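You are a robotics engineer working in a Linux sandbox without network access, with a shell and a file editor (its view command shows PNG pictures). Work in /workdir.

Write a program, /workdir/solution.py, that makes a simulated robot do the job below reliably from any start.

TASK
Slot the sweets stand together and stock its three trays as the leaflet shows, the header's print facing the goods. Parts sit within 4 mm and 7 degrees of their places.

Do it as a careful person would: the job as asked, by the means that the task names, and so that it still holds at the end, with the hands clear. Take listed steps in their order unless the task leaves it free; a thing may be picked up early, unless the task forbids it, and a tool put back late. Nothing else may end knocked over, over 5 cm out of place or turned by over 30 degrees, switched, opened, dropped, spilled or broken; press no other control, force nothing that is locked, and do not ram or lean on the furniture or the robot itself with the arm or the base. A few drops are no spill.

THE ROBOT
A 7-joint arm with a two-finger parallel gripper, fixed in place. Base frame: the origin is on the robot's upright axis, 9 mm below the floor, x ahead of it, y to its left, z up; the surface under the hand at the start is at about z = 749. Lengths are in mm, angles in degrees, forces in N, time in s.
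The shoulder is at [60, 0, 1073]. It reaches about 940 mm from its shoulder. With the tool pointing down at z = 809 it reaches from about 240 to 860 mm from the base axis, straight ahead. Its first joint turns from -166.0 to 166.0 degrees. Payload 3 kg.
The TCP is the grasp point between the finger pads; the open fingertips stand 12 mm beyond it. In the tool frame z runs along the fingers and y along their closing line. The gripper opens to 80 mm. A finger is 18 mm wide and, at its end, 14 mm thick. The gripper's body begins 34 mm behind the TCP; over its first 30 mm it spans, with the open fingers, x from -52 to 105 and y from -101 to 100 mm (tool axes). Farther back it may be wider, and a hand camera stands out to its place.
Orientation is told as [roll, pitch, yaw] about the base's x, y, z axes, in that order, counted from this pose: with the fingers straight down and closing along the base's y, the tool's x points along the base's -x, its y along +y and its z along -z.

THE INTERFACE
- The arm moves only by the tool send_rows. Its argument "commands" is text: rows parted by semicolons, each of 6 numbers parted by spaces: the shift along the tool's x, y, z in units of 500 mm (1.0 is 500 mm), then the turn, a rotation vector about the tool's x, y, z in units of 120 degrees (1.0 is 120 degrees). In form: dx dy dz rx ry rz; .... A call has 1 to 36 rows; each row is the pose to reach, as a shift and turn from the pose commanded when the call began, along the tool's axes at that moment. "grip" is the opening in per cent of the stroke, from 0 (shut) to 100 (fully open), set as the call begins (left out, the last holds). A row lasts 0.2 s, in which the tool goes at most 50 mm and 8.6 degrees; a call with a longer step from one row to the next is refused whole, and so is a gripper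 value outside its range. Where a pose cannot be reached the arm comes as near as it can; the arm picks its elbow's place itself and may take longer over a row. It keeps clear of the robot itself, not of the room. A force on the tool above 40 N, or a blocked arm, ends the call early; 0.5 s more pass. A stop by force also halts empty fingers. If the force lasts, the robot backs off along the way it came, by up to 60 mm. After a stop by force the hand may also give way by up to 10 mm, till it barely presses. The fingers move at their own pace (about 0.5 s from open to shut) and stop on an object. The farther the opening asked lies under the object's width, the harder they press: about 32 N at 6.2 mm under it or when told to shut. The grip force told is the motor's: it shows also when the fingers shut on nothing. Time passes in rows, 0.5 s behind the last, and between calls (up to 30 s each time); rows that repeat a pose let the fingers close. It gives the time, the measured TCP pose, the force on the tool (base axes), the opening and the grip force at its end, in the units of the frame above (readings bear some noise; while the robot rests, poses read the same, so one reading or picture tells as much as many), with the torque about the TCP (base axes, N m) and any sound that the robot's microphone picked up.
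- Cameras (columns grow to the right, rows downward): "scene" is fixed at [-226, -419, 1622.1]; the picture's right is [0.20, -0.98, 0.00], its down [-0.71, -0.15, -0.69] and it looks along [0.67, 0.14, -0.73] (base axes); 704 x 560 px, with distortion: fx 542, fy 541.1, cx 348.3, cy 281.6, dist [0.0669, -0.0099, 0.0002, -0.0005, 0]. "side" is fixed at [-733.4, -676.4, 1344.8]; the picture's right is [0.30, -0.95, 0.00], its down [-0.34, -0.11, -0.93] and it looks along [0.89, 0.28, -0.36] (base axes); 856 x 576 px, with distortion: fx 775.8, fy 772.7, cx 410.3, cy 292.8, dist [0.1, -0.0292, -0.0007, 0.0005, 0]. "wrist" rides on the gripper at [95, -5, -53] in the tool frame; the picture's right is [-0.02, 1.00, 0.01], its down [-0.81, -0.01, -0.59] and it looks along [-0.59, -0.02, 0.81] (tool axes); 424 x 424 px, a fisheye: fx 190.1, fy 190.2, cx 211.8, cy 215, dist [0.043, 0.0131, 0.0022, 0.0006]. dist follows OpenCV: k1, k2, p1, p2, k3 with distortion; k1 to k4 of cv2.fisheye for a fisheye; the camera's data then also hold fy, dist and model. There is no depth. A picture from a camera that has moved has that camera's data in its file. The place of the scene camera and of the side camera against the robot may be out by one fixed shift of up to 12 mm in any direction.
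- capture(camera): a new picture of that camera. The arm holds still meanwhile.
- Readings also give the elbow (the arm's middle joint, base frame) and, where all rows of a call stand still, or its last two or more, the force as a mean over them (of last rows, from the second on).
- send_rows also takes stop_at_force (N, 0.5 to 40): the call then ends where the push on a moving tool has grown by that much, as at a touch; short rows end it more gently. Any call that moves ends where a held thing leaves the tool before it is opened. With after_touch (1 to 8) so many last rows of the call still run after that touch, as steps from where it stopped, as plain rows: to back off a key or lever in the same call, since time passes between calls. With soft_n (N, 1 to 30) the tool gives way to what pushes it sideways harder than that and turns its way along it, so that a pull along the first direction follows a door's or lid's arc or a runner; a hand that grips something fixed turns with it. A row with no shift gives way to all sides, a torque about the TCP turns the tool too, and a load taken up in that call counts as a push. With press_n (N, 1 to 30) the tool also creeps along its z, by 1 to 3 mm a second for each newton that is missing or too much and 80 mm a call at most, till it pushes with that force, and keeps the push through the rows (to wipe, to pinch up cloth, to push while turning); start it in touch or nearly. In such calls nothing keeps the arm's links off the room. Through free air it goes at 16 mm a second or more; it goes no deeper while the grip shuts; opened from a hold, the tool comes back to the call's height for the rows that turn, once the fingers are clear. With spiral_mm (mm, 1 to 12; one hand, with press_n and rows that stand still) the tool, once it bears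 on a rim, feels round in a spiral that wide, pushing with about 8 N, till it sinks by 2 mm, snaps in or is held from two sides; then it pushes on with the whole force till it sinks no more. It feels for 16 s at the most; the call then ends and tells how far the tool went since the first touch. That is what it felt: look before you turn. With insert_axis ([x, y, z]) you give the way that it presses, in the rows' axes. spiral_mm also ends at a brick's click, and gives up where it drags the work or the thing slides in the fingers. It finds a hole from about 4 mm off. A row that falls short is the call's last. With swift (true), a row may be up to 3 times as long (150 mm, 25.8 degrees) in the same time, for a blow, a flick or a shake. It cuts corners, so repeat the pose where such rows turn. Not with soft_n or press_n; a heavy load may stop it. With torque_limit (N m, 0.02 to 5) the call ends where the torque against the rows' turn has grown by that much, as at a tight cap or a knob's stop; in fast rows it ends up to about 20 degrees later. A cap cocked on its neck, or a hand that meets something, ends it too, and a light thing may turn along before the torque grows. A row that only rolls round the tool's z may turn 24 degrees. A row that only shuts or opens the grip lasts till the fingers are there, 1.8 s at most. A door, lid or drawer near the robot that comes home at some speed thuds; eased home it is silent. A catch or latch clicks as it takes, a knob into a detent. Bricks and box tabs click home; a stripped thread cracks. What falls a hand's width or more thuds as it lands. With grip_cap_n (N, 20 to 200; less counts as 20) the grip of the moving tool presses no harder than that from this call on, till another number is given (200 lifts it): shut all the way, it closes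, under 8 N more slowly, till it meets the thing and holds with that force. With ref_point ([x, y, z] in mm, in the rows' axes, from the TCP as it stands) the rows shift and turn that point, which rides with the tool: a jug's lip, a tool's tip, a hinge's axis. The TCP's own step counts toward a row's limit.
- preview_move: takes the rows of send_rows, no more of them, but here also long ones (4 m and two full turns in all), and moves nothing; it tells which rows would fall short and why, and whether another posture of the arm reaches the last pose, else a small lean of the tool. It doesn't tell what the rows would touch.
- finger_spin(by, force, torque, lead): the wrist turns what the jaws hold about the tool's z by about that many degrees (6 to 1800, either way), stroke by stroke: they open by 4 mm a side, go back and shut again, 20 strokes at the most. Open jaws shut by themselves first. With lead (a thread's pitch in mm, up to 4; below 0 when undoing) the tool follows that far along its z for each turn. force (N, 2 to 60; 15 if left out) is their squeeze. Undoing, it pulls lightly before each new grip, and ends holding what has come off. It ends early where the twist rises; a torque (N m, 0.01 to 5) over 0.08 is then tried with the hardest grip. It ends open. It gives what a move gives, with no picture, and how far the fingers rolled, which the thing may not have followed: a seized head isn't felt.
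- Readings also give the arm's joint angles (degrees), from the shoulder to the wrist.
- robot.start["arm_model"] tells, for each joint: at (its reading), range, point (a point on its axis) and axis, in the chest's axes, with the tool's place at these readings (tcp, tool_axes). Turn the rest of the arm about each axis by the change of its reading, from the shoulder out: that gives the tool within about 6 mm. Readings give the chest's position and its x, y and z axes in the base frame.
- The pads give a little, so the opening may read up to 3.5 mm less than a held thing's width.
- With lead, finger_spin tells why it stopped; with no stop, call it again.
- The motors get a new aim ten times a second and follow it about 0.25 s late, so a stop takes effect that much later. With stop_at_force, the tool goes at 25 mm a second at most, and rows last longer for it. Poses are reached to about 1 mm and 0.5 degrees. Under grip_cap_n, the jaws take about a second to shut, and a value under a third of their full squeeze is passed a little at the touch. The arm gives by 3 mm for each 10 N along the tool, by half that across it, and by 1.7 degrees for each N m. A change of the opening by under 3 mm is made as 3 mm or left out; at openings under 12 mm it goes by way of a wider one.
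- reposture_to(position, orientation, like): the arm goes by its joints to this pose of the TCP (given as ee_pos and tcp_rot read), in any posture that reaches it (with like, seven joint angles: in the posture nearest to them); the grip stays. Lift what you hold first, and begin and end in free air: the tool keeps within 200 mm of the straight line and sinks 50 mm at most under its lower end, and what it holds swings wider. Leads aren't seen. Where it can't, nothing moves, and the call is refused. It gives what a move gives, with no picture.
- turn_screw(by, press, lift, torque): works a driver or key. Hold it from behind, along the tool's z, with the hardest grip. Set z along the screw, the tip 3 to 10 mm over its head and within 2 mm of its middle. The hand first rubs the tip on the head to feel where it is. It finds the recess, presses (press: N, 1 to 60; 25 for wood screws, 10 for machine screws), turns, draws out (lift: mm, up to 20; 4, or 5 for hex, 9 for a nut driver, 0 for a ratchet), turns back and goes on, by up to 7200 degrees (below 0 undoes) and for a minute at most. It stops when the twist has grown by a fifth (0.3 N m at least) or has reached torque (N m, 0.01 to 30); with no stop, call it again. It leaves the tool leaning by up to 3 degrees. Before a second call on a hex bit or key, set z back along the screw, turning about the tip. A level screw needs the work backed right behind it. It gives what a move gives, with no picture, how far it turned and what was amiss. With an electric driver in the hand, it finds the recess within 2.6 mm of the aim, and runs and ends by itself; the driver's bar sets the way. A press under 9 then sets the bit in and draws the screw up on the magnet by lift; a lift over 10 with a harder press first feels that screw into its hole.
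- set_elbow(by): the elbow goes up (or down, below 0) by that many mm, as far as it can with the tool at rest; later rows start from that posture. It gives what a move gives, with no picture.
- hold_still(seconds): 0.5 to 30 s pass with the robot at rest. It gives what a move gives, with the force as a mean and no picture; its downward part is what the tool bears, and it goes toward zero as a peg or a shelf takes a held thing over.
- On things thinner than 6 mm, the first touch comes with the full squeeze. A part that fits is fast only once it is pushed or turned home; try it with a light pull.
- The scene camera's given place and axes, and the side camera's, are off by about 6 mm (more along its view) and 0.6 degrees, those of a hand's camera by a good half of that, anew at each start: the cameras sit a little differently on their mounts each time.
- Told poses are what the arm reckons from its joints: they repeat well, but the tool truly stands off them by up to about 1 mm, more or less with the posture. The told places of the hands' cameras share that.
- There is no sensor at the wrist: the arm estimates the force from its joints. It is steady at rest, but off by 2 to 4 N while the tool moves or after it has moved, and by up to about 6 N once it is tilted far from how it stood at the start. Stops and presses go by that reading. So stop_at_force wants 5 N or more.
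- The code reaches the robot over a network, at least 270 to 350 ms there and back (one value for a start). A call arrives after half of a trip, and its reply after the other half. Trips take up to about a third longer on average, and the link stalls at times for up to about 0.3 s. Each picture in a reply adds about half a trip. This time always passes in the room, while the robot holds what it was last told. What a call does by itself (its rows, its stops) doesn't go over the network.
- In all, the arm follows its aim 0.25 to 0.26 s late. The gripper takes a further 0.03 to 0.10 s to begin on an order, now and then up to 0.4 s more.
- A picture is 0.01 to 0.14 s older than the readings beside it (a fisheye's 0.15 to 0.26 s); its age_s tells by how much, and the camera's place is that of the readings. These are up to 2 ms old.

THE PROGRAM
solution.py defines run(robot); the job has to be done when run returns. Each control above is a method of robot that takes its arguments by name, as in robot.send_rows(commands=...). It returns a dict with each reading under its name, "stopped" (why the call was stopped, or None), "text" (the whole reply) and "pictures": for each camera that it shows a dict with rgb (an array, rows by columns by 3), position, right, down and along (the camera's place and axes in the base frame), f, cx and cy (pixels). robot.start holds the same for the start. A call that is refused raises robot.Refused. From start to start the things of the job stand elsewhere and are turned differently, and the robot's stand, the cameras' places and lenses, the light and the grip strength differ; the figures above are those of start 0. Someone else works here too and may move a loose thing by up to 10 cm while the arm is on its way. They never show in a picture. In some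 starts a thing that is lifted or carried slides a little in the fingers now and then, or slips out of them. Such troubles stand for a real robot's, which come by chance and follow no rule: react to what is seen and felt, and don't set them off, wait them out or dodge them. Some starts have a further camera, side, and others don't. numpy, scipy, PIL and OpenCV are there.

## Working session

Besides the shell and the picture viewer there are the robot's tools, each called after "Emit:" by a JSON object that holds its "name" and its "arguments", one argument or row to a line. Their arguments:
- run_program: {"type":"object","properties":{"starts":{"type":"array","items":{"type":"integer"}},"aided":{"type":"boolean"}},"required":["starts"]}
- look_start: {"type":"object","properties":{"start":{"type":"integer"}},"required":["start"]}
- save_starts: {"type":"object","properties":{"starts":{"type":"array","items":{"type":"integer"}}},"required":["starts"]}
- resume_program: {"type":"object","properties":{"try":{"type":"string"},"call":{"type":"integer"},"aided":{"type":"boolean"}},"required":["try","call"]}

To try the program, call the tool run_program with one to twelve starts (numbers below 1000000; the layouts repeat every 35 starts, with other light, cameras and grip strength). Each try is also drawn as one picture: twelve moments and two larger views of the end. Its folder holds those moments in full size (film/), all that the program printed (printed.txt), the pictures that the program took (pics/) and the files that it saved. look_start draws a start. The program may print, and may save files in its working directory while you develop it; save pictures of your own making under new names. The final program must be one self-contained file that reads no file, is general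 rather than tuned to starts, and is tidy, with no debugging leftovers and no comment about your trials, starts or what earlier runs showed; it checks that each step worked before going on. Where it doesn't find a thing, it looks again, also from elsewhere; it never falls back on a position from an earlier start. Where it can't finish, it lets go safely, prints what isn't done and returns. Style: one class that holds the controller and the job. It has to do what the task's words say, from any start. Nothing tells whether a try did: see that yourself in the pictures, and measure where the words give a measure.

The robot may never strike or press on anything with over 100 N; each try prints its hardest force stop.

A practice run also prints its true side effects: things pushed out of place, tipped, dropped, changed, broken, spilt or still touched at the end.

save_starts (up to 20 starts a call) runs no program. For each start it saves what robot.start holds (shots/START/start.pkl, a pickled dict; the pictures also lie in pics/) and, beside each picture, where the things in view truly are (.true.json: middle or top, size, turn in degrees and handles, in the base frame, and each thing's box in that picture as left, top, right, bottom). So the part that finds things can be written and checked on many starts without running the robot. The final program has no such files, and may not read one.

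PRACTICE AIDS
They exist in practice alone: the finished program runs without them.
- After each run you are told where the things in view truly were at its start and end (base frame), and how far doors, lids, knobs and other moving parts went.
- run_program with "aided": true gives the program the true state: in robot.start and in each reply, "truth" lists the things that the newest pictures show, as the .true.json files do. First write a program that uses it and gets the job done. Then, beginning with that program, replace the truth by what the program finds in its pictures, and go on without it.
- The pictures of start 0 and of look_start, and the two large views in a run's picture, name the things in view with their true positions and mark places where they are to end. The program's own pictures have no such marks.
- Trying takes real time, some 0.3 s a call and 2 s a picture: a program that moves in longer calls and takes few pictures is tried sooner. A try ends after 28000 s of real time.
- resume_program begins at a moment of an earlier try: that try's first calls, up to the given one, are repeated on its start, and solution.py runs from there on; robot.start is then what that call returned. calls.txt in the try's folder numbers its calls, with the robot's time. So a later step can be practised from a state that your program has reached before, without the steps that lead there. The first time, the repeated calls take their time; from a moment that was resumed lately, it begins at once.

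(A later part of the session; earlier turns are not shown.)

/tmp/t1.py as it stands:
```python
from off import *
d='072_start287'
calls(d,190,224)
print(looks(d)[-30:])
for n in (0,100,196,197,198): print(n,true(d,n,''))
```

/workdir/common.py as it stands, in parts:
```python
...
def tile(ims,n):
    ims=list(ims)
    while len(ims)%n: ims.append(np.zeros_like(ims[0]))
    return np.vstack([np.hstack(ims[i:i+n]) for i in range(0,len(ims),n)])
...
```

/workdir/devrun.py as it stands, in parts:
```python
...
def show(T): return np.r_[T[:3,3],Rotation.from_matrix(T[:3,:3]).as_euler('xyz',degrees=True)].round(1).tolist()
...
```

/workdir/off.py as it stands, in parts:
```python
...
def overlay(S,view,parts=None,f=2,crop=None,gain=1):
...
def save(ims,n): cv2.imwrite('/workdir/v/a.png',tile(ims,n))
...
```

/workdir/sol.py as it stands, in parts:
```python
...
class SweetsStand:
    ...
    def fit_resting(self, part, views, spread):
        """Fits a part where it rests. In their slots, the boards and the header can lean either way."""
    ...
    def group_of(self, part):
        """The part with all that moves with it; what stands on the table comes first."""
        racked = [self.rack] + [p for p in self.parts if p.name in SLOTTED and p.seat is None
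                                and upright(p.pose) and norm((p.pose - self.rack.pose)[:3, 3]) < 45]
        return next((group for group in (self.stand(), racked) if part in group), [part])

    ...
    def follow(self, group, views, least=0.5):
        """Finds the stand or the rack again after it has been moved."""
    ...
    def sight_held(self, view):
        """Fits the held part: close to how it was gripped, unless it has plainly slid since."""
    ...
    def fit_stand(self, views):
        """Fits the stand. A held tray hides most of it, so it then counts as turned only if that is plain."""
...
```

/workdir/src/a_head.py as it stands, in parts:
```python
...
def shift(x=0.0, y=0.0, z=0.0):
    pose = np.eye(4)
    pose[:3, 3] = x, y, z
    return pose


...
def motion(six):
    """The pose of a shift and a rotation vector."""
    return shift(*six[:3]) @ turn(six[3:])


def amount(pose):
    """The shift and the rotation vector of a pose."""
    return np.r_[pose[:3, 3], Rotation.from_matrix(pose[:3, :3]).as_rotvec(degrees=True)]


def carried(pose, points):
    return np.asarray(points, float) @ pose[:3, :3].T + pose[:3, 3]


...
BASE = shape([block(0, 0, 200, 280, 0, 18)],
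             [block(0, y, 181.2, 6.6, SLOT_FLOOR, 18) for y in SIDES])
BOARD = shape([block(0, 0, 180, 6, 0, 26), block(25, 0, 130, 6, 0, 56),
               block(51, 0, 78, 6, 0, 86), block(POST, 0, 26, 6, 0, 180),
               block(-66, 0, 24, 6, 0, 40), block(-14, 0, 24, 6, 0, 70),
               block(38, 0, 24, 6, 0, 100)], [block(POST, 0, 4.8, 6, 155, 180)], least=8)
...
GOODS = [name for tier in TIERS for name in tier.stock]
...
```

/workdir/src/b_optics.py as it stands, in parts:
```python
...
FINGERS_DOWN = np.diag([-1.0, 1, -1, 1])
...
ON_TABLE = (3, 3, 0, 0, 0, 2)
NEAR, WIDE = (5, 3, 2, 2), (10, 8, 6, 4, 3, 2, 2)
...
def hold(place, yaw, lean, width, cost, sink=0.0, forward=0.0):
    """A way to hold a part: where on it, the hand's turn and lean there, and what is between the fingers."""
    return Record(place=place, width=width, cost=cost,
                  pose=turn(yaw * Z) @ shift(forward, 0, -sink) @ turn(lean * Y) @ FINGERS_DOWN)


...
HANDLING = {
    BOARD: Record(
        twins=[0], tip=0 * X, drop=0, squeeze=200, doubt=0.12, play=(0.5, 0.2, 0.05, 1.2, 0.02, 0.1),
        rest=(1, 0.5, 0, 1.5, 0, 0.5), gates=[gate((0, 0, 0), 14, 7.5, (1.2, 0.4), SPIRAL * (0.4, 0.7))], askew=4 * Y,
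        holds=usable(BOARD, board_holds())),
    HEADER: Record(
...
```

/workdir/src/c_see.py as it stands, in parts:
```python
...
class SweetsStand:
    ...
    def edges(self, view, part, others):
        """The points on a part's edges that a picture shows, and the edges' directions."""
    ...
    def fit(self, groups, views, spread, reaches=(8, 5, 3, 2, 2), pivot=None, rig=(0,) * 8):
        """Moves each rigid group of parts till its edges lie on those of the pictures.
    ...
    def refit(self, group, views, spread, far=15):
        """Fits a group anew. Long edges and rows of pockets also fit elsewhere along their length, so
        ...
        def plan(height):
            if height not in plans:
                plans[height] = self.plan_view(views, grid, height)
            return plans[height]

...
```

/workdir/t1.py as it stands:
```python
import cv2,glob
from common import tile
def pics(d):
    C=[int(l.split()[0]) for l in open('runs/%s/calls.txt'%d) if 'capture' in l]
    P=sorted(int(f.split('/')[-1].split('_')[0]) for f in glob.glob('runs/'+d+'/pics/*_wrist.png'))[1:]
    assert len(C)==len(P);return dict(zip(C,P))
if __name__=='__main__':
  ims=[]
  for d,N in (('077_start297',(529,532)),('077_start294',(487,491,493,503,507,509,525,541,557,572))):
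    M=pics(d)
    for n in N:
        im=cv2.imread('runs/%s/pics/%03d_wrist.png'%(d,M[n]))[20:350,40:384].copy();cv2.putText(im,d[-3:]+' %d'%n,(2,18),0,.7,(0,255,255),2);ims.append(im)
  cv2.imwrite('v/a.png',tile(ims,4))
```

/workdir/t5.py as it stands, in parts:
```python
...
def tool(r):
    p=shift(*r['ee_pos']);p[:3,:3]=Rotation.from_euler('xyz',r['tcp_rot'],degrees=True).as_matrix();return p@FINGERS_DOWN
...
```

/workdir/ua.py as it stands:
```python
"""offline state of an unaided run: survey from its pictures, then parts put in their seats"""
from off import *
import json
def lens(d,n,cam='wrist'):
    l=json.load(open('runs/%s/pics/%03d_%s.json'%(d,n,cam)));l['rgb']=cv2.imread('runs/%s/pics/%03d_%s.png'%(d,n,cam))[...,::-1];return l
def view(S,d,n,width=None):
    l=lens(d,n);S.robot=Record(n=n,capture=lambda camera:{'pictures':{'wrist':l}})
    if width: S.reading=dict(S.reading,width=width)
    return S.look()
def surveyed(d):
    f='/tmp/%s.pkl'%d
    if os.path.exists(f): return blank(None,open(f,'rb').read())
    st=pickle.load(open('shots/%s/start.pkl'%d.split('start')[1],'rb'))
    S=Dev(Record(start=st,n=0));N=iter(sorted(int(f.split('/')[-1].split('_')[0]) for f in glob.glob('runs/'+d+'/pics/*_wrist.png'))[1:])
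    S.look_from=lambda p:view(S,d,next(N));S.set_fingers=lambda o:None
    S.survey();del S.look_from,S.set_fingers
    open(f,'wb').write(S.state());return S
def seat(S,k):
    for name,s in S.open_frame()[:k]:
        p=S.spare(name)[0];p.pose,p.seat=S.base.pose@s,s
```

Emit:
{"name": "run_program", "arguments": {
  "starts": [304,305,306,307,308,309,310,311,312,313],
  "aided": false
}}

```text
start 304: the program ran to its end; ended at 1227 s after 524 calls; force stops 0; side effects: none; picture: runs/079_start304/film.png
truly, at the start (base frame, mm): side board middle [459.0, 637.0, 837.0], turned 40.0 degrees; side board middle [485.0, 659.0, 837.0], turned 40.0 degrees; white stand tray middle [354.0, 619.0, 754.0], turned -43.0 degrees; mint gum pack middle [670.0, 248.0, 773.0], turned 63.0 degrees; mint gum pack middle [591.0, 137.0, 773.0], turned -46.0 degrees; lemon drop pack middle [593.0, 26.0, 773.0], turned 115.0 degrees; cherry drop pack middle [633.0, 472.0, 773.0], turned -140.0 degrees; cherry drop pack middle [730.0, 111.0, 773.0], turned -172.0 degrees; black stand tray middle [279.0, 567.0, 754.0], turned 127.0 degrees; hazelnut tube middle [685.0, -149.0, 781.0], turned -171.0 degrees; peanut tube middle [633.0, 201.0, 781.0], turned 80.0 degrees; raisin tube middle [347.0, 271.0, 781.0], turned -17.0 degrees; peanut tube middle [699.0, 21.0, 781.0], turned -8.0 degrees; hazelnut tube middle [847.0, 97.0, 781.0], turned -141.0 degrees; brown stand tray middle [227.0, 477.0, 754.0], turned -66.0 degrees; rose delight pack middle [339.0, 334.0, 781.0], turned 158.0 degrees
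truly, at the end (base frame, mm): side board middle [552.0, 248.0, 836.0], turned -60.0 degrees; side board middle [431.0, 455.0, 836.0], turned -60.0 degrees; white stand tray middle [436.0, 320.0, 783.0], turned -60.0 degrees; mint gum pack middle [391.0, 396.0, 808.0], turned -60.0 degrees; mint gum pack middle [414.0, 357.0, 808.0], turned 120.0 degrees; lemon drop pack middle [436.0, 320.0, 808.0], turned -60.0 degrees; cherry drop pack middle [481.0, 243.0, 808.0], turned -60.0 degrees; cherry drop pack middle [458.0, 282.0, 808.0], turned -60.0 degrees; black stand tray middle [479.0, 345.0, 813.0], turned 120.0 degrees; hazelnut tube middle [434.0, 421.0, 845.0], turned -111.0 degrees; peanut tube middle [502.0, 306.0, 845.0], turned 80.0 degrees; raisin tube middle [479.0, 345.0, 845.0], turned 14.0 degrees; peanut tube middle [457.0, 384.0, 845.0], turned -19.0 degrees; hazelnut tube middle [524.0, 268.0, 845.0], turned -69.0 degrees; brown stand tray middle [524.0, 371.0, 842.0], turned -60.0 degrees; rose delight pack middle [566.0, 300.0, 874.0], turned 121.0 degrees
Setback: things have moved round the black tray
The stand is built and stocked.

start 305: the program ran to its end; ended at 1802 s after 747 calls; force stops 0; side effects: none; picture: runs/079_start305/film.png
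truly, at the start (base frame, mm): side board middle [546.0, 451.0, 836.0], turned -16.0 degrees; side board middle [580.0, 441.0, 836.0], turned -16.0 degrees; white stand tray middle [294.0, 373.0, 752.0], turned 104.0 degrees; mint gum pack middle [308.0, -59.0, 771.0], turned -129.0 degrees; mint gum pack middle [358.0, -190.0, 771.0], turned -85.0 degrees; lemon drop pack middle [360.0, -409.0, 771.0], turned 160.0 degrees; cherry drop pack middle [491.0, -34.0, 771.0], turned -80.0 degrees; cherry drop pack middle [573.0, -207.0, 771.0], turned 14.0 degrees; black stand tray middle [459.0, 468.0, 752.0], turned 91.0 degrees; hazelnut tube middle [657.0, -305.0, 779.0], turned -121.0 degrees; peanut tube middle [544.0, -50.0, 779.0], turned 5.0 degrees; raisin tube middle [503.0, -217.0, 779.0], turned -42.0 degrees; peanut tube middle [687.0, 83.0, 779.0], turned -141.0 degrees; hazelnut tube middle [551.0, -291.0, 779.0], turned 26.0 degrees; brown stand tray middle [380.0, 446.0, 752.0], turned -83.0 degrees; rose delight pack middle [600.0, -103.0, 778.0], turned 161.0 degrees
truly, at the end (base frame, mm): side board middle [480.0, 34.0, 835.0], turned -85.0 degrees; side board middle [459.0, 275.0, 835.0], turned -85.0 degrees; white stand tray middle [405.0, 149.0, 781.0], turned 95.0 degrees; mint gum pack middle [402.0, 194.0, 806.0], turned 96.0 degrees; mint gum pack middle [397.0, 239.0, 806.0], turned -85.0 degrees; lemon drop pack middle [405.0, 149.0, 806.0], turned -85.0 degrees; cherry drop pack middle [412.0, 61.0, 806.0], turned 95.0 degrees; cherry drop pack middle [408.0, 105.0, 806.0], turned 95.0 degrees; black stand tray middle [456.0, 154.0, 811.0], turned 95.0 degrees; hazelnut tube middle [449.0, 243.0, 843.0], turned -66.0 degrees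; peanut tube middle [452.0, 199.0, 843.0], turned 108.0 degrees; raisin tube middle [456.0, 153.0, 843.0], turned 136.0 degrees; peanut tube middle [460.0, 109.0, 843.0], turned 158.0 degrees; hazelnut tube middle [464.0, 65.0, 843.0], turned 60.0 degrees; brown stand tray middle [507.0, 158.0, 841.0], turned -85.0 degrees; rose delight pack middle [500.0, 241.0, 873.0], turned 95.0 degrees
Setback: things have moved round the black tray
Setback: something is in the place of the lemon pack
Setback: things have moved round the lemon pack
Setback: things have moved round the cherry pack
Setback: the peanut tube slipped out
Setback: the pistachio pack slipped out
The stand is built and stocked.

start 306: the program ran to its end; ended at 1256 s after 532 calls; force stops 0; side effects: none; picture: runs/079_start306/film.png
truly, at the start (base frame, mm): side board middle [421.0, 707.0, 833.0], turned 31.0 degrees; side board middle [450.0, 724.0, 833.0], turned 31.0 degrees; white stand tray middle [197.0, 672.0, 753.0], turned -49.0 degrees; mint gum pack middle [818.0, 309.0, 771.0], turned 38.0 degrees; mint gum pack middle [548.0, 43.0, 771.0], turned -101.0 degrees; lemon drop pack middle [590.0, -46.0, 771.0], turned -72.0 degrees; cherry drop pack middle [685.0, 480.0, 771.0], turned -8.0 degrees; cherry drop pack middle [598.0, 126.0, 771.0], turned 74.0 degrees; black stand tray middle [282.0, 735.0, 753.0], turned -65.0 degrees; hazelnut tube middle [721.0, 30.0, 779.0], turned 161.0 degrees; peanut tube middle [238.0, 401.0, 779.0], turned 117.0 degrees; raisin tube middle [514.0, 202.0, 779.0], turned -96.0 degrees; peanut tube middle [418.0, 209.0, 779.0], turned 118.0 degrees; hazelnut tube middle [567.0, 287.0, 779.0], turned -163.0 degrees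; brown stand tray middle [132.0, 567.0, 753.0], turned -56.0 degrees; rose delight pack middle [700.0, 265.0, 778.0], turned -5.0 degrees
truly, at the end (base frame, mm): side board middle [538.0, 341.0, 832.0], turned -46.0 degrees; side board middle [378.0, 506.0, 832.0], turned -46.0 degrees; white stand tray middle [413.0, 381.0, 781.0], turned -46.0 degrees; mint gum pack middle [384.0, 411.0, 804.0], turned 134.0 degrees; mint gum pack middle [354.0, 441.0, 804.0], turned -46.0 degrees; lemon drop pack middle [414.0, 380.0, 804.0], turned 134.0 degrees; cherry drop pack middle [443.0, 351.0, 804.0], turned 134.0 degrees; cherry drop pack middle [472.0, 320.0, 804.0], turned -46.0 degrees; black stand tray middle [448.0, 415.0, 809.0], turned -46.0 degrees; hazelnut tube middle [389.0, 476.0, 840.0], turned -145.0 degrees; peanut tube middle [418.0, 445.0, 840.0], turned -39.0 degrees; raisin tube middle [447.0, 415.0, 840.0], turned -112.0 degrees; peanut tube middle [478.0, 384.0, 840.0], turned -68.0 degrees; hazelnut tube middle [508.0, 353.0, 840.0], turned -130.0 degrees; brown stand tray middle [484.0, 448.0, 838.0], turned -46.0 degrees; rose delight pack middle [538.0, 392.0, 868.0], turned -46.0 degrees
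Setback: things have moved round the white tray
The stand is built and stocked.

start 307: the program ran to its end; ended at 598 s after 218 calls; force stops 0; side effects: none; picture: runs/079_start307/film.png
truly, at the start (base frame, mm): side board middle [260.0, 762.0, 835.0], turned 64.0 degrees; side board middle [274.0, 791.0, 835.0], turned 64.0 degrees; white stand tray middle [166.0, 462.0, 757.0], turned 144.0 degrees; mint gum pack middle [651.0, 270.0, 775.0], turned -65.0 degrees; mint gum pack middle [660.0, 421.0, 775.0], turned -158.0 degrees; lemon drop pack middle [795.0, 207.0, 775.0], turned 176.0 degrees; cherry drop pack middle [614.0, 374.0, 775.0], turned -109.0 degrees; cherry drop pack middle [333.0, 336.0, 775.0], turned -175.0 degrees; black stand tray middle [65.0, 655.0, 757.0], turned 153.0 degrees; hazelnut tube middle [814.0, 352.0, 782.0], turned -133.0 degrees; peanut tube middle [576.0, 550.0, 782.0], turned -45.0 degrees; raisin tube middle [500.0, 343.0, 782.0], turned -58.0 degrees; peanut tube middle [424.0, 257.0, 782.0], turned 110.0 degrees; hazelnut tube middle [523.0, 210.0, 782.0], turned 21.0 degrees; brown stand tray middle [79.0, 768.0, 757.0], turned -30.0 degrees; rose delight pack middle [583.0, 269.0, 782.0], turned 115.0 degrees
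truly, at the end (base frame, mm): side board middle [506.0, 531.0, 848.0], turned -20.0 degrees; side board middle [243.0, 771.0, 835.0], turned 53.0 degrees; white stand tray middle [166.0, 462.0, 757.0], turned 144.0 degrees; mint gum pack middle [651.0, 270.0, 775.0], turned -65.0 degrees; mint gum pack middle [660.0, 421.0, 775.0], turned -158.0 degrees; lemon drop pack middle [795.0, 207.0, 775.0], turned 176.0 degrees; cherry drop pack middle [610.0, 375.0, 775.0], turned -108.0 degrees; cherry drop pack middle [333.0, 336.0, 775.0], turned -175.0 degrees; black stand tray middle [65.0, 655.0, 757.0], turned 153.0 degrees; hazelnut tube middle [814.0, 352.0, 782.0], turned -133.0 degrees; peanut tube middle [670.0, 369.0, 763.0], turned 44.0 degrees; raisin tube middle [500.0, 343.0, 782.0], turned -58.0 degrees; peanut tube middle [424.0, 257.0, 782.0], turned 110.0 degrees; hazelnut tube middle [523.0, 210.0, 782.0], turned 21.0 degrees; brown stand tray middle [79.0, 768.0, 757.0], turned -30.0 degrees; rose delight pack middle [583.0, 269.0, 782.0], turned 115.0 degrees
Setback: the peanut tube slipped out
Setback: the side board does not sit right
Setback: the side board is stuck in the stand
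Setback: the side board is stuck in the stand
Setback: the side board is stuck in the stand
Setback: the side board is stuck in the stand
Not done: side board, side board, white tray, black tray, brown tray, header, mint pack, mint pack, lemon pack, cherry pack, cherry pack, hazelnut tube, peanut tube, raisin tube, peanut tube, hazelnut tube, rose pack, pistachio pack, pistachio pack, rose pack

start 308: the program ran to its end; ended at 1377 s after 586 calls; force stops 0; side effects: none; picture: runs/079_start308/film.png
truly, at the start (base frame, mm): side board middle [264.0, 742.0, 833.0], turned 79.0 degrees; side board middle [271.0, 775.0, 833.0], turned 79.0 degrees; white stand tray middle [49.0, 559.0, 752.0], turned 125.0 degrees; mint gum pack middle [655.0, 402.0, 770.0], turned -161.0 degrees; mint gum pack middle [827.0, 216.0, 770.0], turned 7.0 degrees; lemon drop pack middle [521.0, 182.0, 770.0], turned -141.0 degrees; cherry drop pack middle [451.0, 172.0, 770.0], turned 23.0 degrees; cherry drop pack middle [619.0, 483.0, 770.0], turned 161.0 degrees; black stand tray middle [195.0, 655.0, 752.0], turned -46.0 degrees; hazelnut tube middle [523.0, 75.0, 778.0], turned -11.0 degrees; peanut tube middle [530.0, 597.0, 778.0], turned 77.0 degrees; raisin tube middle [549.0, 148.0, 778.0], turned 165.0 degrees; peanut tube middle [595.0, 322.0, 778.0], turned 47.0 degrees; hazelnut tube middle [316.0, 275.0, 778.0], turned -39.0 degrees; brown stand tray middle [96.0, 642.0, 752.0], turned 131.0 degrees; rose delight pack middle [517.0, 263.0, 778.0], turned 39.0 degrees
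truly, at the end (base frame, mm): side board middle [473.0, 360.0, 832.0], turned -45.0 degrees; side board middle [308.0, 527.0, 832.0], turned -45.0 degrees; white stand tray middle [345.0, 399.0, 780.0], turned 135.0 degrees; mint gum pack middle [315.0, 430.0, 804.0], turned -45.0 degrees; mint gum pack middle [285.0, 462.0, 804.0], turned 135.0 degrees; lemon drop pack middle [345.0, 400.0, 804.0], turned -46.0 degrees; cherry drop pack middle [376.0, 369.0, 804.0], turned 136.0 degrees; cherry drop pack middle [406.0, 338.0, 804.0], turned -45.0 degrees; black stand tray middle [381.0, 434.0, 809.0], turned -45.0 degrees; hazelnut tube middle [320.0, 495.0, 841.0], turned 34.0 degrees; peanut tube middle [350.0, 465.0, 841.0], turned 32.0 degrees; raisin tube middle [380.0, 434.0, 841.0], turned 151.0 degrees; peanut tube middle [410.0, 403.0, 841.0], turned -139.0 degrees; hazelnut tube middle [442.0, 373.0, 841.0], turned -4.0 degrees; brown stand tray middle [417.0, 469.0, 838.0], turned 135.0 degrees; rose delight pack middle [474.0, 412.0, 869.0], turned -45.0 degrees
The stand is built and stocked.

start 309: the program ran to its end; ended at 1501 s after 638 calls; force stops 0; side effects: none; picture: runs/079_start309/film.png
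truly, at the start (base frame, mm): side board middle [609.0, 591.0, 840.0], turned 11.0 degrees; side board middle [643.0, 598.0, 840.0], turned 11.0 degrees; white stand tray middle [436.0, 485.0, 757.0], turned -77.0 degrees; mint gum pack middle [824.0, -234.0, 776.0], turned -118.0 degrees; mint gum pack middle [609.0, -57.0, 776.0], turned 101.0 degrees; lemon drop pack middle [546.0, -226.0, 776.0], turned -103.0 degrees; cherry drop pack middle [740.0, -21.0, 776.0], turned -84.0 degrees; cherry drop pack middle [568.0, -107.0, 776.0], turned 32.0 degrees; black stand tray middle [353.0, 391.0, 757.0], turned 108.0 degrees; hazelnut tube middle [428.0, 175.0, 784.0], turned -107.0 degrees; peanut tube middle [686.0, -243.0, 784.0], turned 74.0 degrees; raisin tube middle [625.0, -122.0, 784.0], turned 155.0 degrees; peanut tube middle [485.0, -46.0, 784.0], turned -41.0 degrees; hazelnut tube middle [422.0, 93.0, 784.0], turned 121.0 degrees; brown stand tray middle [532.0, 518.0, 757.0], turned -92.0 degrees; rose delight pack middle [692.0, -107.0, 783.0], turned -148.0 degrees
truly, at the end (base frame, mm): side board middle [586.0, 132.0, 839.0], turned -115.0 degrees; side board middle [689.0, 349.0, 839.0], turned -115.0 degrees; white stand tray middle [579.0, 269.0, 786.0], turned -116.0 degrees; mint gum pack middle [616.0, 349.0, 810.0], turned -116.0 degrees; mint gum pack middle [597.0, 309.0, 810.0], turned -115.0 degrees; lemon drop pack middle [579.0, 268.0, 810.0], turned 64.0 degrees; cherry drop pack middle [541.0, 188.0, 810.0], turned 64.0 degrees; cherry drop pack middle [560.0, 228.0, 810.0], turned 64.0 degrees; black stand tray middle [625.0, 247.0, 816.0], turned 64.0 degrees; hazelnut tube middle [663.0, 327.0, 848.0], turned -142.0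 degrees; peanut tube middle [605.0, 206.0, 848.0], turned 109.0 degrees; raisin tube middle [625.0, 247.0, 848.0], turned -179.0 degrees; peanut tube middle [644.0, 287.0, 848.0], turned 173.0 degrees; hazelnut tube middle [587.0, 167.0, 848.0], turned -45.0 degrees; brown stand tray middle [671.0, 225.0, 845.0], turned -115.0 degrees; rose delight pack middle [636.0, 150.0, 877.0], turned -116.0 degrees
Setback: the white tray slipped out
The stand is built and stocked.

start 310: the program ran to its end; ended at 1619 s after 658 calls; force stops 0; side effects: none; picture: runs/079_start310/film.png
truly, at the start (base frame, mm): side board middle [367.0, 715.0, 841.0], turned 44.0 degrees; side board middle [392.0, 738.0, 841.0], turned 44.0 degrees; white stand tray middle [78.0, 546.0, 759.0], turned 133.0 degrees; mint gum pack middle [361.0, 187.0, 778.0], turned 158.0 degrees; mint gum pack middle [654.0, 88.0, 778.0], turned -77.0 degrees; lemon drop pack middle [547.0, 200.0, 778.0], turned -151.0 degrees; cherry drop pack middle [272.0, 245.0, 778.0], turned -10.0 degrees; cherry drop pack middle [379.0, 65.0, 778.0], turned -30.0 degrees; black stand tray middle [212.0, 663.0, 759.0], turned -55.0 degrees; hazelnut tube middle [568.0, 458.0, 786.0], turned 24.0 degrees; peanut tube middle [625.0, 223.0, 786.0], turned 53.0 degrees; raisin tube middle [707.0, 249.0, 786.0], turned 128.0 degrees; peanut tube middle [766.0, 108.0, 786.0], turned -122.0 degrees; hazelnut tube middle [448.0, 83.0, 786.0], turned -145.0 degrees; brown stand tray middle [175.0, 564.0, 759.0], turned 138.0 degrees; rose delight pack middle [752.0, 225.0, 785.0], turned 56.0 degrees
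truly, at the end (base frame, mm): side board middle [409.0, 291.0, 840.0], turned -92.0 degrees; side board middle [418.0, 527.0, 840.0], turned -92.0 degrees; white stand tray middle [350.0, 412.0, 788.0], turned 88.0 degrees; mint gum pack middle [351.0, 457.0, 812.0], turned -92.0 degrees; mint gum pack middle [355.0, 500.0, 812.0], turned -92.0 degrees; lemon drop pack middle [351.0, 413.0, 812.0], turned 88.0 degrees; cherry drop pack middle [348.0, 326.0, 812.0], turned 88.0 degrees; cherry drop pack middle [349.0, 369.0, 812.0], turned 88.0 degrees; black stand tray middle [401.0, 410.0, 817.0], turned -92.0 degrees; hazelnut tube middle [403.0, 497.0, 849.0], turned -7.0 degrees; peanut tube middle [399.0, 367.0, 849.0], turned -99.0 degrees; raisin tube middle [400.0, 409.0, 849.0], turned 166.0 degrees; peanut tube middle [402.0, 453.0, 849.0], turned -84.0 degrees; hazelnut tube middle [398.0, 323.0, 849.0], turned -77.0 degrees; brown stand tray middle [450.0, 408.0, 846.0], turned 88.0 degrees; rose delight pack middle [447.0, 328.0, 877.0], turned 88.0 degrees
Setback: things have moved round the side board
Setback: the rose pack does not go in
Setback: things have moved round the rose pack
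The stand is built and stocked.

start 311: the program ran to its end; ended at 482 s after 166 calls; force stops 0; side effects: none; picture: runs/079_start311/film.png
truly, at the start (base frame, mm): side board middle [788.0, 433.0, 837.0], turned -1.0 degrees; side board middle [823.0, 432.0, 837.0], turned -1.0 degrees; white stand tray middle [672.0, 542.0, 753.0], turned -78.0 degrees; mint gum pack middle [646.0, -148.0, 773.0], turned 133.0 degrees; mint gum pack middle [662.0, -63.0, 773.0], turned -36.0 degrees; lemon drop pack middle [489.0, 30.0, 773.0], turned -154.0 degrees; cherry drop pack middle [852.0, -52.0, 773.0], turned 101.0 degrees; cherry drop pack middle [416.0, 279.0, 773.0], turned -37.0 degrees; black stand tray middle [505.0, 535.0, 753.0], turned -80.0 degrees; hazelnut tube middle [724.0, -164.0, 781.0], turned 68.0 degrees; peanut tube middle [700.0, -290.0, 781.0], turned -154.0 degrees; raisin tube middle [560.0, -62.0, 781.0], turned -106.0 degrees; peanut tube middle [441.0, 100.0, 781.0], turned 147.0 degrees; hazelnut tube middle [465.0, -142.0, 781.0], turned -101.0 degrees; brown stand tray middle [432.0, 467.0, 753.0], turned -80.0 degrees; rose delight pack middle [851.0, 68.0, 780.0], turned -5.0 degrees
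truly, at the end (base frame, mm): side board middle [647.0, 34.0, 836.0], turned -91.0 degrees; side board middle [806.0, 414.0, 837.0], turned -15.0 degrees; white stand tray middle [672.0, 542.0, 753.0], turned -78.0 degrees; mint gum pack middle [646.0, -148.0, 773.0], turned 133.0 degrees; mint gum pack middle [662.0, -63.0, 773.0], turned -36.0 degrees; lemon drop pack middle [489.0, 30.0, 773.0], turned -154.0 degrees; cherry drop pack middle [510.0, -219.0, 773.0], turned 90.0 degrees; cherry drop pack middle [416.0, 279.0, 773.0], turned -37.0 degrees; black stand tray middle [505.0, 535.0, 753.0], turned -80.0 degrees; hazelnut tube middle [724.0, -164.0, 781.0], turned 68.0 degrees; peanut tube middle [700.0, -290.0, 781.0], turned -154.0 degrees; raisin tube middle [560.0, -62.0, 781.0], turned -106.0 degrees; peanut tube middle [441.0, 100.0, 781.0], turned 147.0 degrees; hazelnut tube middle [465.0, -142.0, 781.0], turned -101.0 degrees; brown stand tray middle [432.0, 467.0, 753.0], turned -80.0 degrees; rose delight pack middle [580.0, -210.0, 780.0], turned 90.0 degrees
Setback: cannot get hold of the side board
Setback: cannot get hold of the side board
Setback: cannot get hold of the side board
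Setback: cannot get hold of the side board
Setback: cannot get hold of the side board
Not done: side board, white tray, black tray, brown tray, header, mint pack, mint pack, lemon pack, cherry pack, cherry pack, hazelnut tube, peanut tube, raisin tube, peanut tube, hazelnut tube, rose pack, pistachio pack, pistachio pack, rose pack

start 312: the program ran to its end; ended at 1340 s after 556 calls; force stops 0; side effects: none; picture: runs/079_start312/film.png
truly, at the start (base frame, mm): side board middle [207.0, 813.0, 826.0], turned -159.0 degrees; side board middle [240.0, 825.0, 826.0], turned -159.0 degrees; white stand tray middle [71.0, 726.0, 743.0], turned -48.0 degrees; mint gum pack middle [560.0, 191.0, 762.0], turned -84.0 degrees; mint gum pack middle [636.0, 305.0, 762.0], turned 159.0 degrees; lemon drop pack middle [630.0, 401.0, 762.0], turned 180.0 degrees; cherry drop pack middle [618.0, 19.0, 762.0], turned 175.0 degrees; cherry drop pack middle [509.0, 23.0, 762.0], turned 103.0 degrees; black stand tray middle [15.0, 665.0, 743.0], turned 137.0 degrees; hazelnut tube middle [669.0, 184.0, 770.0], turned 32.0 degrees; peanut tube middle [723.0, 214.0, 770.0], turned 134.0 degrees; raisin tube middle [202.0, 317.0, 770.0], turned 45.0 degrees; peanut tube middle [389.0, 206.0, 770.0], turned 67.0 degrees; hazelnut tube middle [509.0, 363.0, 770.0], turned -108.0 degrees; brown stand tray middle [13.0, 504.0, 743.0], turned 131.0 degrees; rose delight pack middle [511.0, 498.0, 769.0], turned 78.0 degrees
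truly, at the end (base frame, mm): side board middle [345.0, 364.0, 825.0], turned -60.0 degrees; side board middle [222.0, 572.0, 825.0], turned -60.0 degrees; white stand tray middle [227.0, 435.0, 772.0], turned -60.0 degrees; mint gum pack middle [182.0, 512.0, 796.0], turned -60.0 degrees; mint gum pack middle [204.0, 474.0, 796.0], turned -59.0 degrees; lemon drop pack middle [227.0, 434.0, 796.0], turned -59.0 degrees; cherry drop pack middle [250.0, 396.0, 796.0], turned -59.0 degrees; cherry drop pack middle [273.0, 358.0, 796.0], turned -59.0 degrees; black stand tray middle [271.0, 461.0, 802.0], turned 120.0 degrees; hazelnut tube middle [225.0, 538.0, 834.0], turned 61.0 degrees; peanut tube middle [249.0, 498.0, 834.0], turned -175.0 degrees; raisin tube middle [271.0, 461.0, 834.0], turned -35.0 degrees; peanut tube middle [294.0, 422.0, 834.0], turned -73.0 degrees; hazelnut tube middle [316.0, 383.0, 834.0], turned 173.0 degrees; brown stand tray middle [316.0, 487.0, 832.0], turned 121.0 degrees; rose delight pack middle [274.0, 559.0, 863.0], turned -59.0 degrees
Setback: the header slipped out
Setback: the cherry pack slipped out
The stand is built and stocked.

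start 313: the program ran to its end; ended at 1388 s after 580 calls; force stops 0; side effects: none; picture: runs/079_start313/film.png
truly, at the start (base frame, mm): side board middle [721.0, 366.0, 836.0], turned 169.0 degrees; side board middle [755.0, 360.0, 836.0], turned 169.0 degrees; white stand tray middle [564.0, 462.0, 753.0], turned 75.0 degrees; mint gum pack middle [390.0, -369.0, 772.0], turned 125.0 degrees; mint gum pack middle [689.0, 62.0, 772.0], turned -55.0 degrees; lemon drop pack middle [312.0, -285.0, 772.0], turned -45.0 degrees; cherry drop pack middle [285.0, -194.0, 772.0], turned 74.0 degrees; cherry drop pack middle [296.0, -423.0, 772.0], turned -7.0 degrees; black stand tray middle [346.0, 371.0, 753.0], turned -101.0 degrees; hazelnut tube middle [434.0, -222.0, 780.0], turned -125.0 degrees; peanut tube middle [500.0, -190.0, 780.0], turned -30.0 degrees; raisin tube middle [381.0, -122.0, 780.0], turned 30.0 degrees; peanut tube middle [409.0, -279.0, 780.0], turned -32.0 degrees; hazelnut tube middle [350.0, -237.0, 780.0], turned 86.0 degrees; brown stand tray middle [473.0, 403.0, 753.0], turned 81.0 degrees; rose delight pack middle [610.0, -197.0, 779.0], turned 113.0 degrees
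truly, at the end (base frame, mm): side board middle [470.0, 200.0, 835.0], turned 99.0 degrees; side board middle [507.0, -35.0, 835.0], turned 99.0 degrees; white stand tray middle [552.0, 93.0, 782.0], turned 99.0 degrees; mint gum pack middle [566.0, 6.0, 806.0], turned 99.0 degrees; mint gum pack middle [559.0, 49.0, 806.0], turned -81.0 degrees; lemon drop pack middle [553.0, 93.0, 806.0], turned 98.0 degrees; cherry drop pack middle [539.0, 180.0, 806.0], turned -81.0 degrees; cherry drop pack middle [546.0, 136.0, 806.0], turned 99.0 degrees; black stand tray middle [502.0, 84.0, 812.0], turned -81.0 degrees; hazelnut tube middle [488.0, 171.0, 843.0], turned -37.0 degrees; peanut tube middle [508.0, 42.0, 843.0], turned 48.0 degrees; raisin tube middle [502.0, 85.0, 843.0], turned 149.0 degrees; peanut tube middle [494.0, 128.0, 843.0], turned 87.0 degrees; hazelnut tube middle [516.0, -3.0, 843.0], turned -65.0 degrees; brown stand tray middle [451.0, 77.0, 841.0], turned 99.0 degrees; rose delight pack middle [464.0, -4.0, 872.0], turned 99.0 degrees
The stand is built and stocked.
```

```bash
cd /workdir; for s in 307 311; do grep capture runs/079_start$s/calls.txt | awk '$1>30{printf "%s@%d ",$1,$2}'; echo; done
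```

```text
31@65 34@69 37@76 40@112 44@126 52@146 55@153 58@158 62@184 67@199 74@216 81@235 84@241 87@246 90@255 93@261 97@272 103@289 109@308 112@312 124@342 127@347 131@357 134@363 137@368 141@385 145@393 152@410 155@416 158@422 162@438 166@446 173@463 176@469 179@475 183@514 185@516 189@524 196@541 199@547 202@553 206@569 208@572 212@581 
31@65 34@70 37@77 40@113 44@129 54@157 57@164 60@169 64@201 69@215 76@231 81@245 89@266 95@283 98@287 110@317 113@322 117@337 120@343 123@349 127@367 130@373 133@378 137@395 140@402 143@407 147@427 150@433 153@439 157@458 160@464 163@470 
```

Emit:
{"name": "save_starts", "arguments": {
  "starts": [307,311,305,310]
}}

```text
shots/307: start.pkl, pics/000_scene.true.json, pics/000_wrist.true.json, pics/000_side.true.json
shots/311: start.pkl, pics/000_scene.true.json, pics/000_wrist.true.json, pics/000_side.true.json
shots/305: start.pkl, pics/000_scene.true.json, pics/000_wrist.true.json, pics/000_side.true.json
shots/310: start.pkl, pics/000_scene.true.json, pics/000_wrist.true.json, pics/000_side.true.json
```

View /workdir/runs/079_start307/film.png

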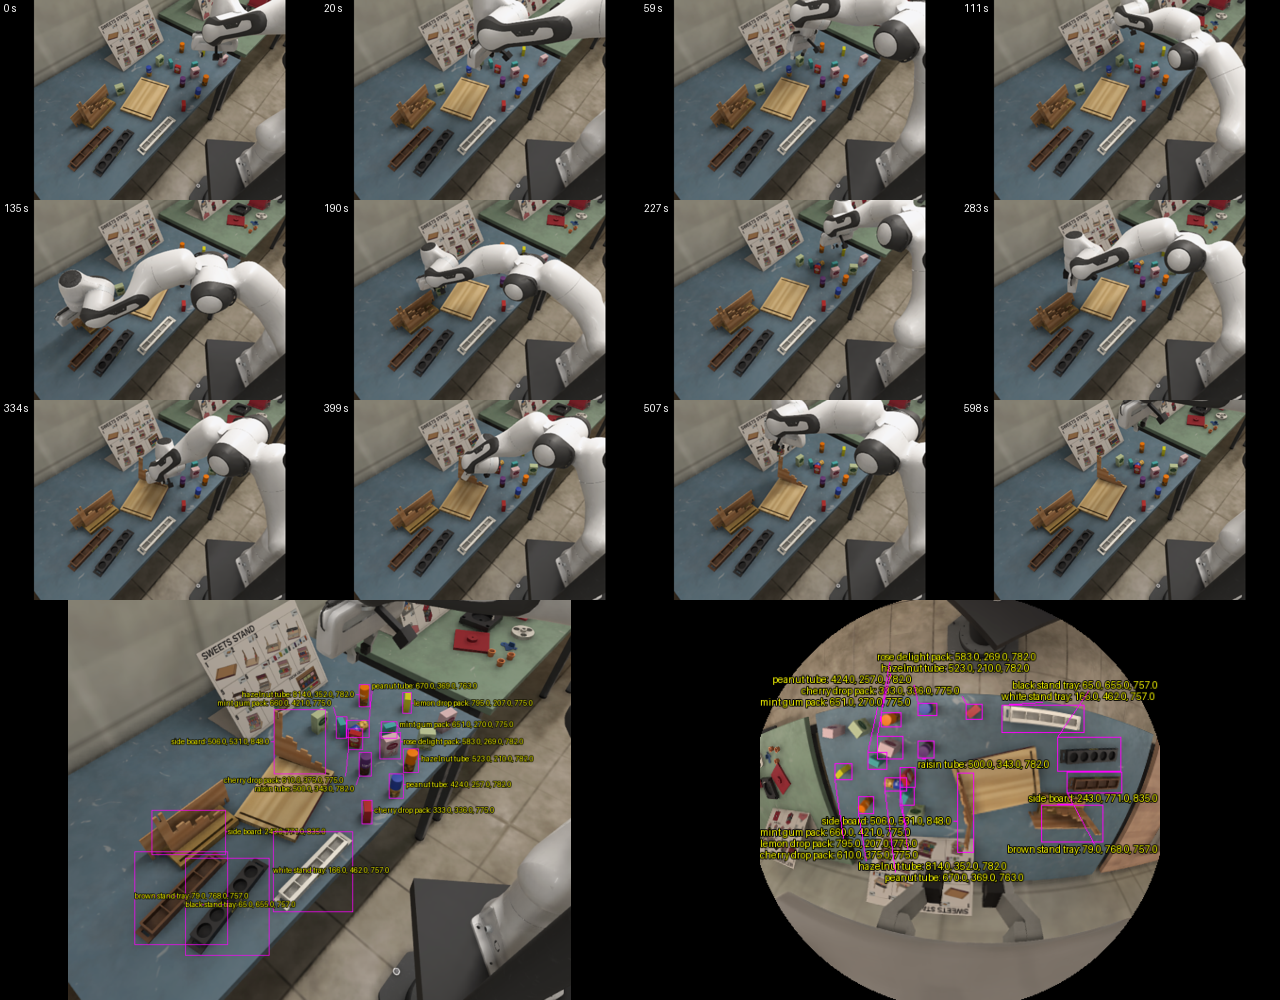

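View /workdir/runs/079_start311/film.png

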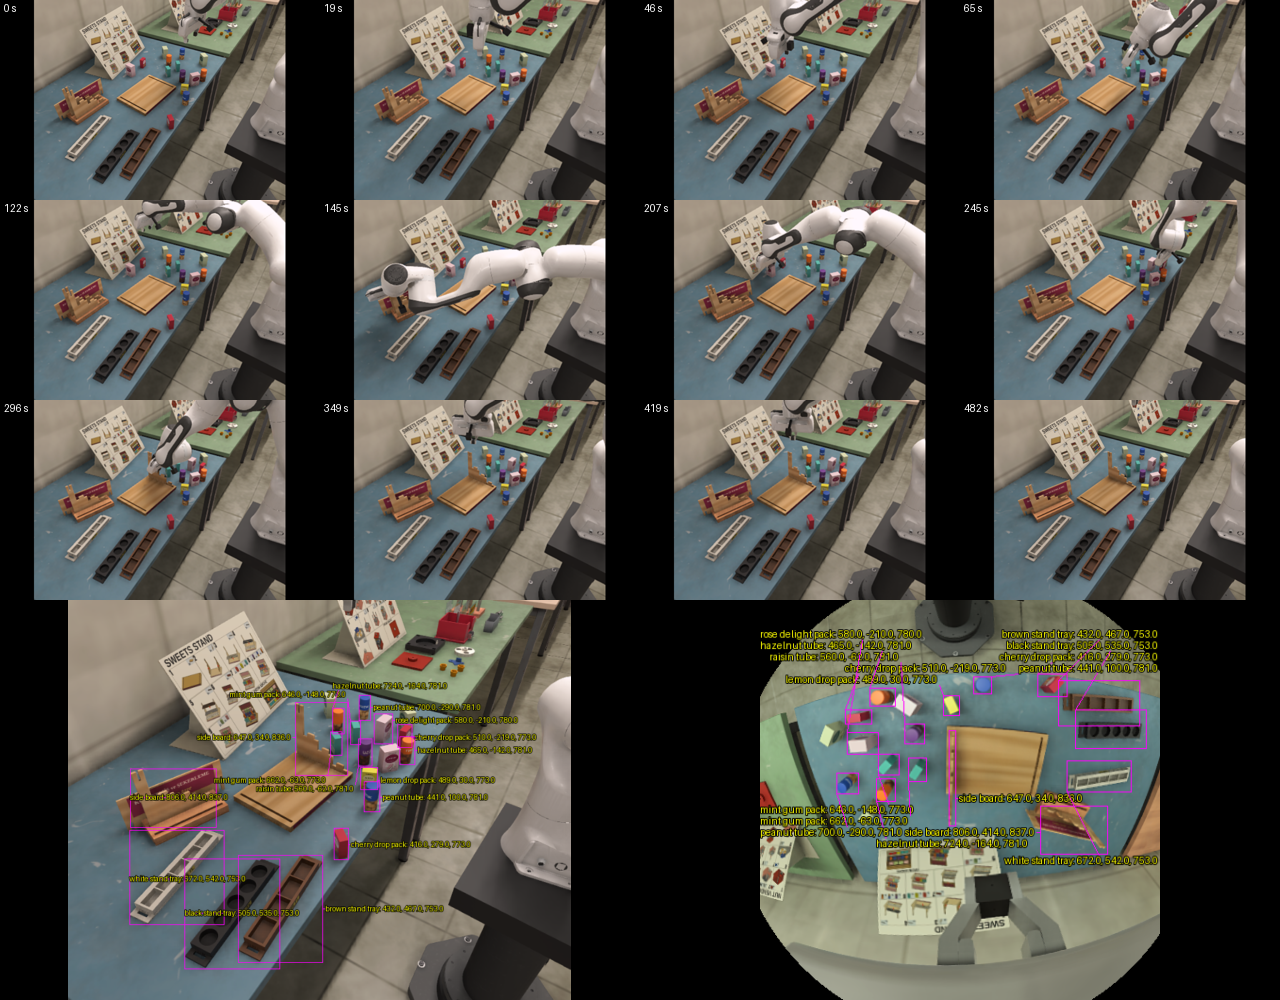

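```bash
cd /workdir; cat > t2.py <<'E'
import cv2
from common import tile
from t1 import pics
d='079_start307';M=pics(d);ims=[]
for n in (103,109,112,124,127,131,134,141,145,152,162,166):
    im=cv2.imread('runs/%s/pics/%03d_wrist.png'%(d,M[n]))[20:380,30:394].copy();cv2.putText(im,'%d'%n,(2,18),0,.7,(0,255,255),2);ims.append(im)
cv2.imwrite('v/a.png',tile(ims,4))
E
python3 t2.py; sed -n 100,128p runs/079_start307/calls.txt | tr '\n' ';'; (python3 -c "
from ua import *
surveyed('079_start307')" & python3 -c "
from ua import *
surveyed('079_start311')"; wait)
```

```text
100 286.1 s send_rows;101 287.7 s set_elbow;102 288.9 s send_rows;103 289.2 s capture;104 297.3 s send_rows;105 299.3 s send_rows;106 301.5 s send_rows;107 306.2 s send_rows;108 308.3 s send_rows;109 308.6 s capture;110 310.6 s send_rows;111 312.5 s send_rows;112 312.8 s capture;113 317.4 s send_rows;114 319.4 s send_rows;115 321.5 s send_rows;116 323.7 s send_rows;117 327.3 s send_rows;118 328.8 s send_rows;119 330.8 s send_rows;120 334.4 s send_rows;121 337.5 s send_rows;122 341.0 s send_rows;123 342.2 s send_rows;124 342.6 s capture;125 345.6 s send_rows;126 346.8 s send_rows;127 347.1 s capture;128 352.0 s send_rows;   sheet 0.75
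   print 0.38 0.0
== surveyed @51 t=0 cpu=43
   sheet 0.95
   print -0.59 0.0
== surveyed @50 t=0 cpu=44
```

View /workdir/v/a.png

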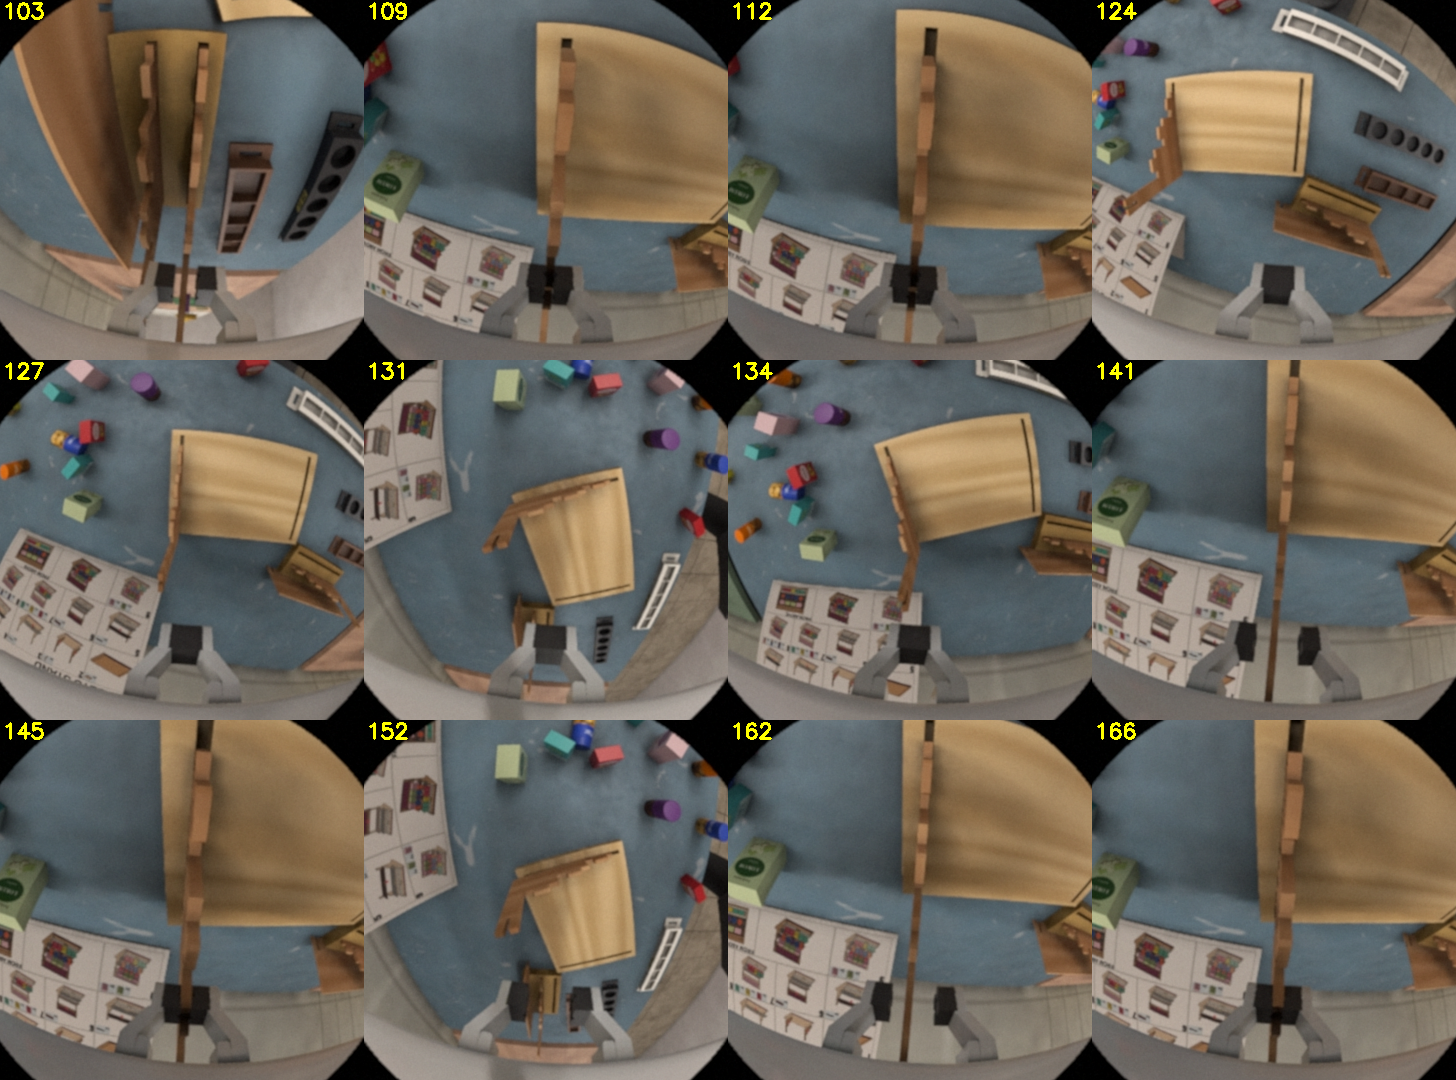

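```bash
cd /workdir; cat > t2.py <<'E'
from ua import *
from t1 import pics
d='079_start307';M=pics(d);S=surveyed(d);ims=[]
V=lambda n,w=24:view(S,d,M[n],w)
S.parts=[p for p in S.parts if not(p.name in GOODS and norm((p.pose-S.base.pose)[:2,3])<260 and carried(inv(S.base.pose),p.pose[:3,3])[0]>0)]
G=S.group_of(S.rack);vs=[V(n) for n in (52,55,58)];print(S.follow(G,vs))
for p in G: S.refit([p],vs,ON_TABLE if p is S.rack else HANDLING[p.shape].rest)
B=G[3];v=V(103);print(S.fit_resting(B,[v],HANDLING[BOARD].rest),show(B.pose),'scale',S.scale)
seat=S.steps[0][0][1];plan=S.plan(B,S.base.pose@seat);print('hold',show(plan.hold@FINGERS_DOWN),show(inv(B.pose)@v.tool@FINGERS_DOWN))
rel=lambda:amount(inv(S.base.pose@seat)@B.pose).round(1)
S.held,S.grip=B,inv(plan.hold)
for n in (109,112):
    v=V(n,5.7);B.pose=v.tool@S.grip;o=S.base.pose;S.fit_stand([v]);print('base',amount(inv(o)@S.base.pose).round(1))
    if n==109: ims.append(overlay(S,v,f=4,crop=(150,40,270,300),gain=1.3))
    S.sight_held(v);print(n,rel());ims.append(overlay(S,v,f=4,crop=(150,40,270,300),gain=1.3))
S.held=None
vs=[V(n,1) for n in (124,127,131,134,137)];o=S.base.pose;S.fit_stand(vs);print('base',amount(inv(o)@S.base.pose).round(1))
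best=[]
for x in (0,10,20):
    B.pose=S.base.pose@seat@motion([x,0,10,0,-3,0]);best.append((S.fit([[B]],vs,(5,)*6,WIDE)[0],B.pose))
q,B.pose=max(best,key=lambda o:o[0]);print('after',q,rel())
v=V(141);print('141',S.fit([[S.base]],[v],ON_TABLE));ims.append(overlay(S,v,f=4,crop=(150,40,270,300),gain=1.3))
b=B.pose
for n in (145,166):
    v=V(n,5.7);B.pose=shift(z=25)@b;o=S.base.pose
    print(n,S.fit([[S.base]],[v],ON_TABLE),amount(inv(o)@S.base.pose).round(1),len(S.edges(v,S.base,S.parts)[0]),len(BASE.points)/6);S.base.pose=o
    print(n,S.fit([[S.base]],[v],(5,)*6,WIDE),amount(inv(o)@S.base.pose).round(1));S.base.pose=o
save(ims,4)
E
python3 t2.py
```

```text
True
0.8671351315625091 [221.4, 746.4, 751.8, 0.1, 0.0, 142.8] scale 0.9274399625139664
hold [18.5, 0.0, 77.9, 0.0, -20.0, 0.0] [3.6, -0.9, 129.1, -0.4, -20.0, 0.2]
base [ 0.4  0.8  0.3  0.   0.  -0. ]
109 [-7.9 -0.1 32.7 -0.3 -0.   0.1]
base [ 0.  -0.2 -0.1  0.   0.  -0.1]
112 [-0.3  0.  16.5  0.1 -0.3  0.2]
base [ 0.3 -0.4 -0.1  0.   0.   0.3]
after 0.8155416974940854 [18.6  0.1  7.8  1.9 -5.9  0. ]
141 [0.96589781]
145 [0.32452154] [ 7.3 -1.9  0.   0.   0.  -1.5] 500 288.6666666666667
145 [0.8826919] [ 2.4 -3.9 13.6 -2.8  4.  -1.2]
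166 [0.39680768] [ 6.5 -2.9  0.   0.   0.  -1.2] 584 288.6666666666667
166 [0.87234878] [ 8.3 -1.6 13.2 -2.2  4.8 -1.8]
```

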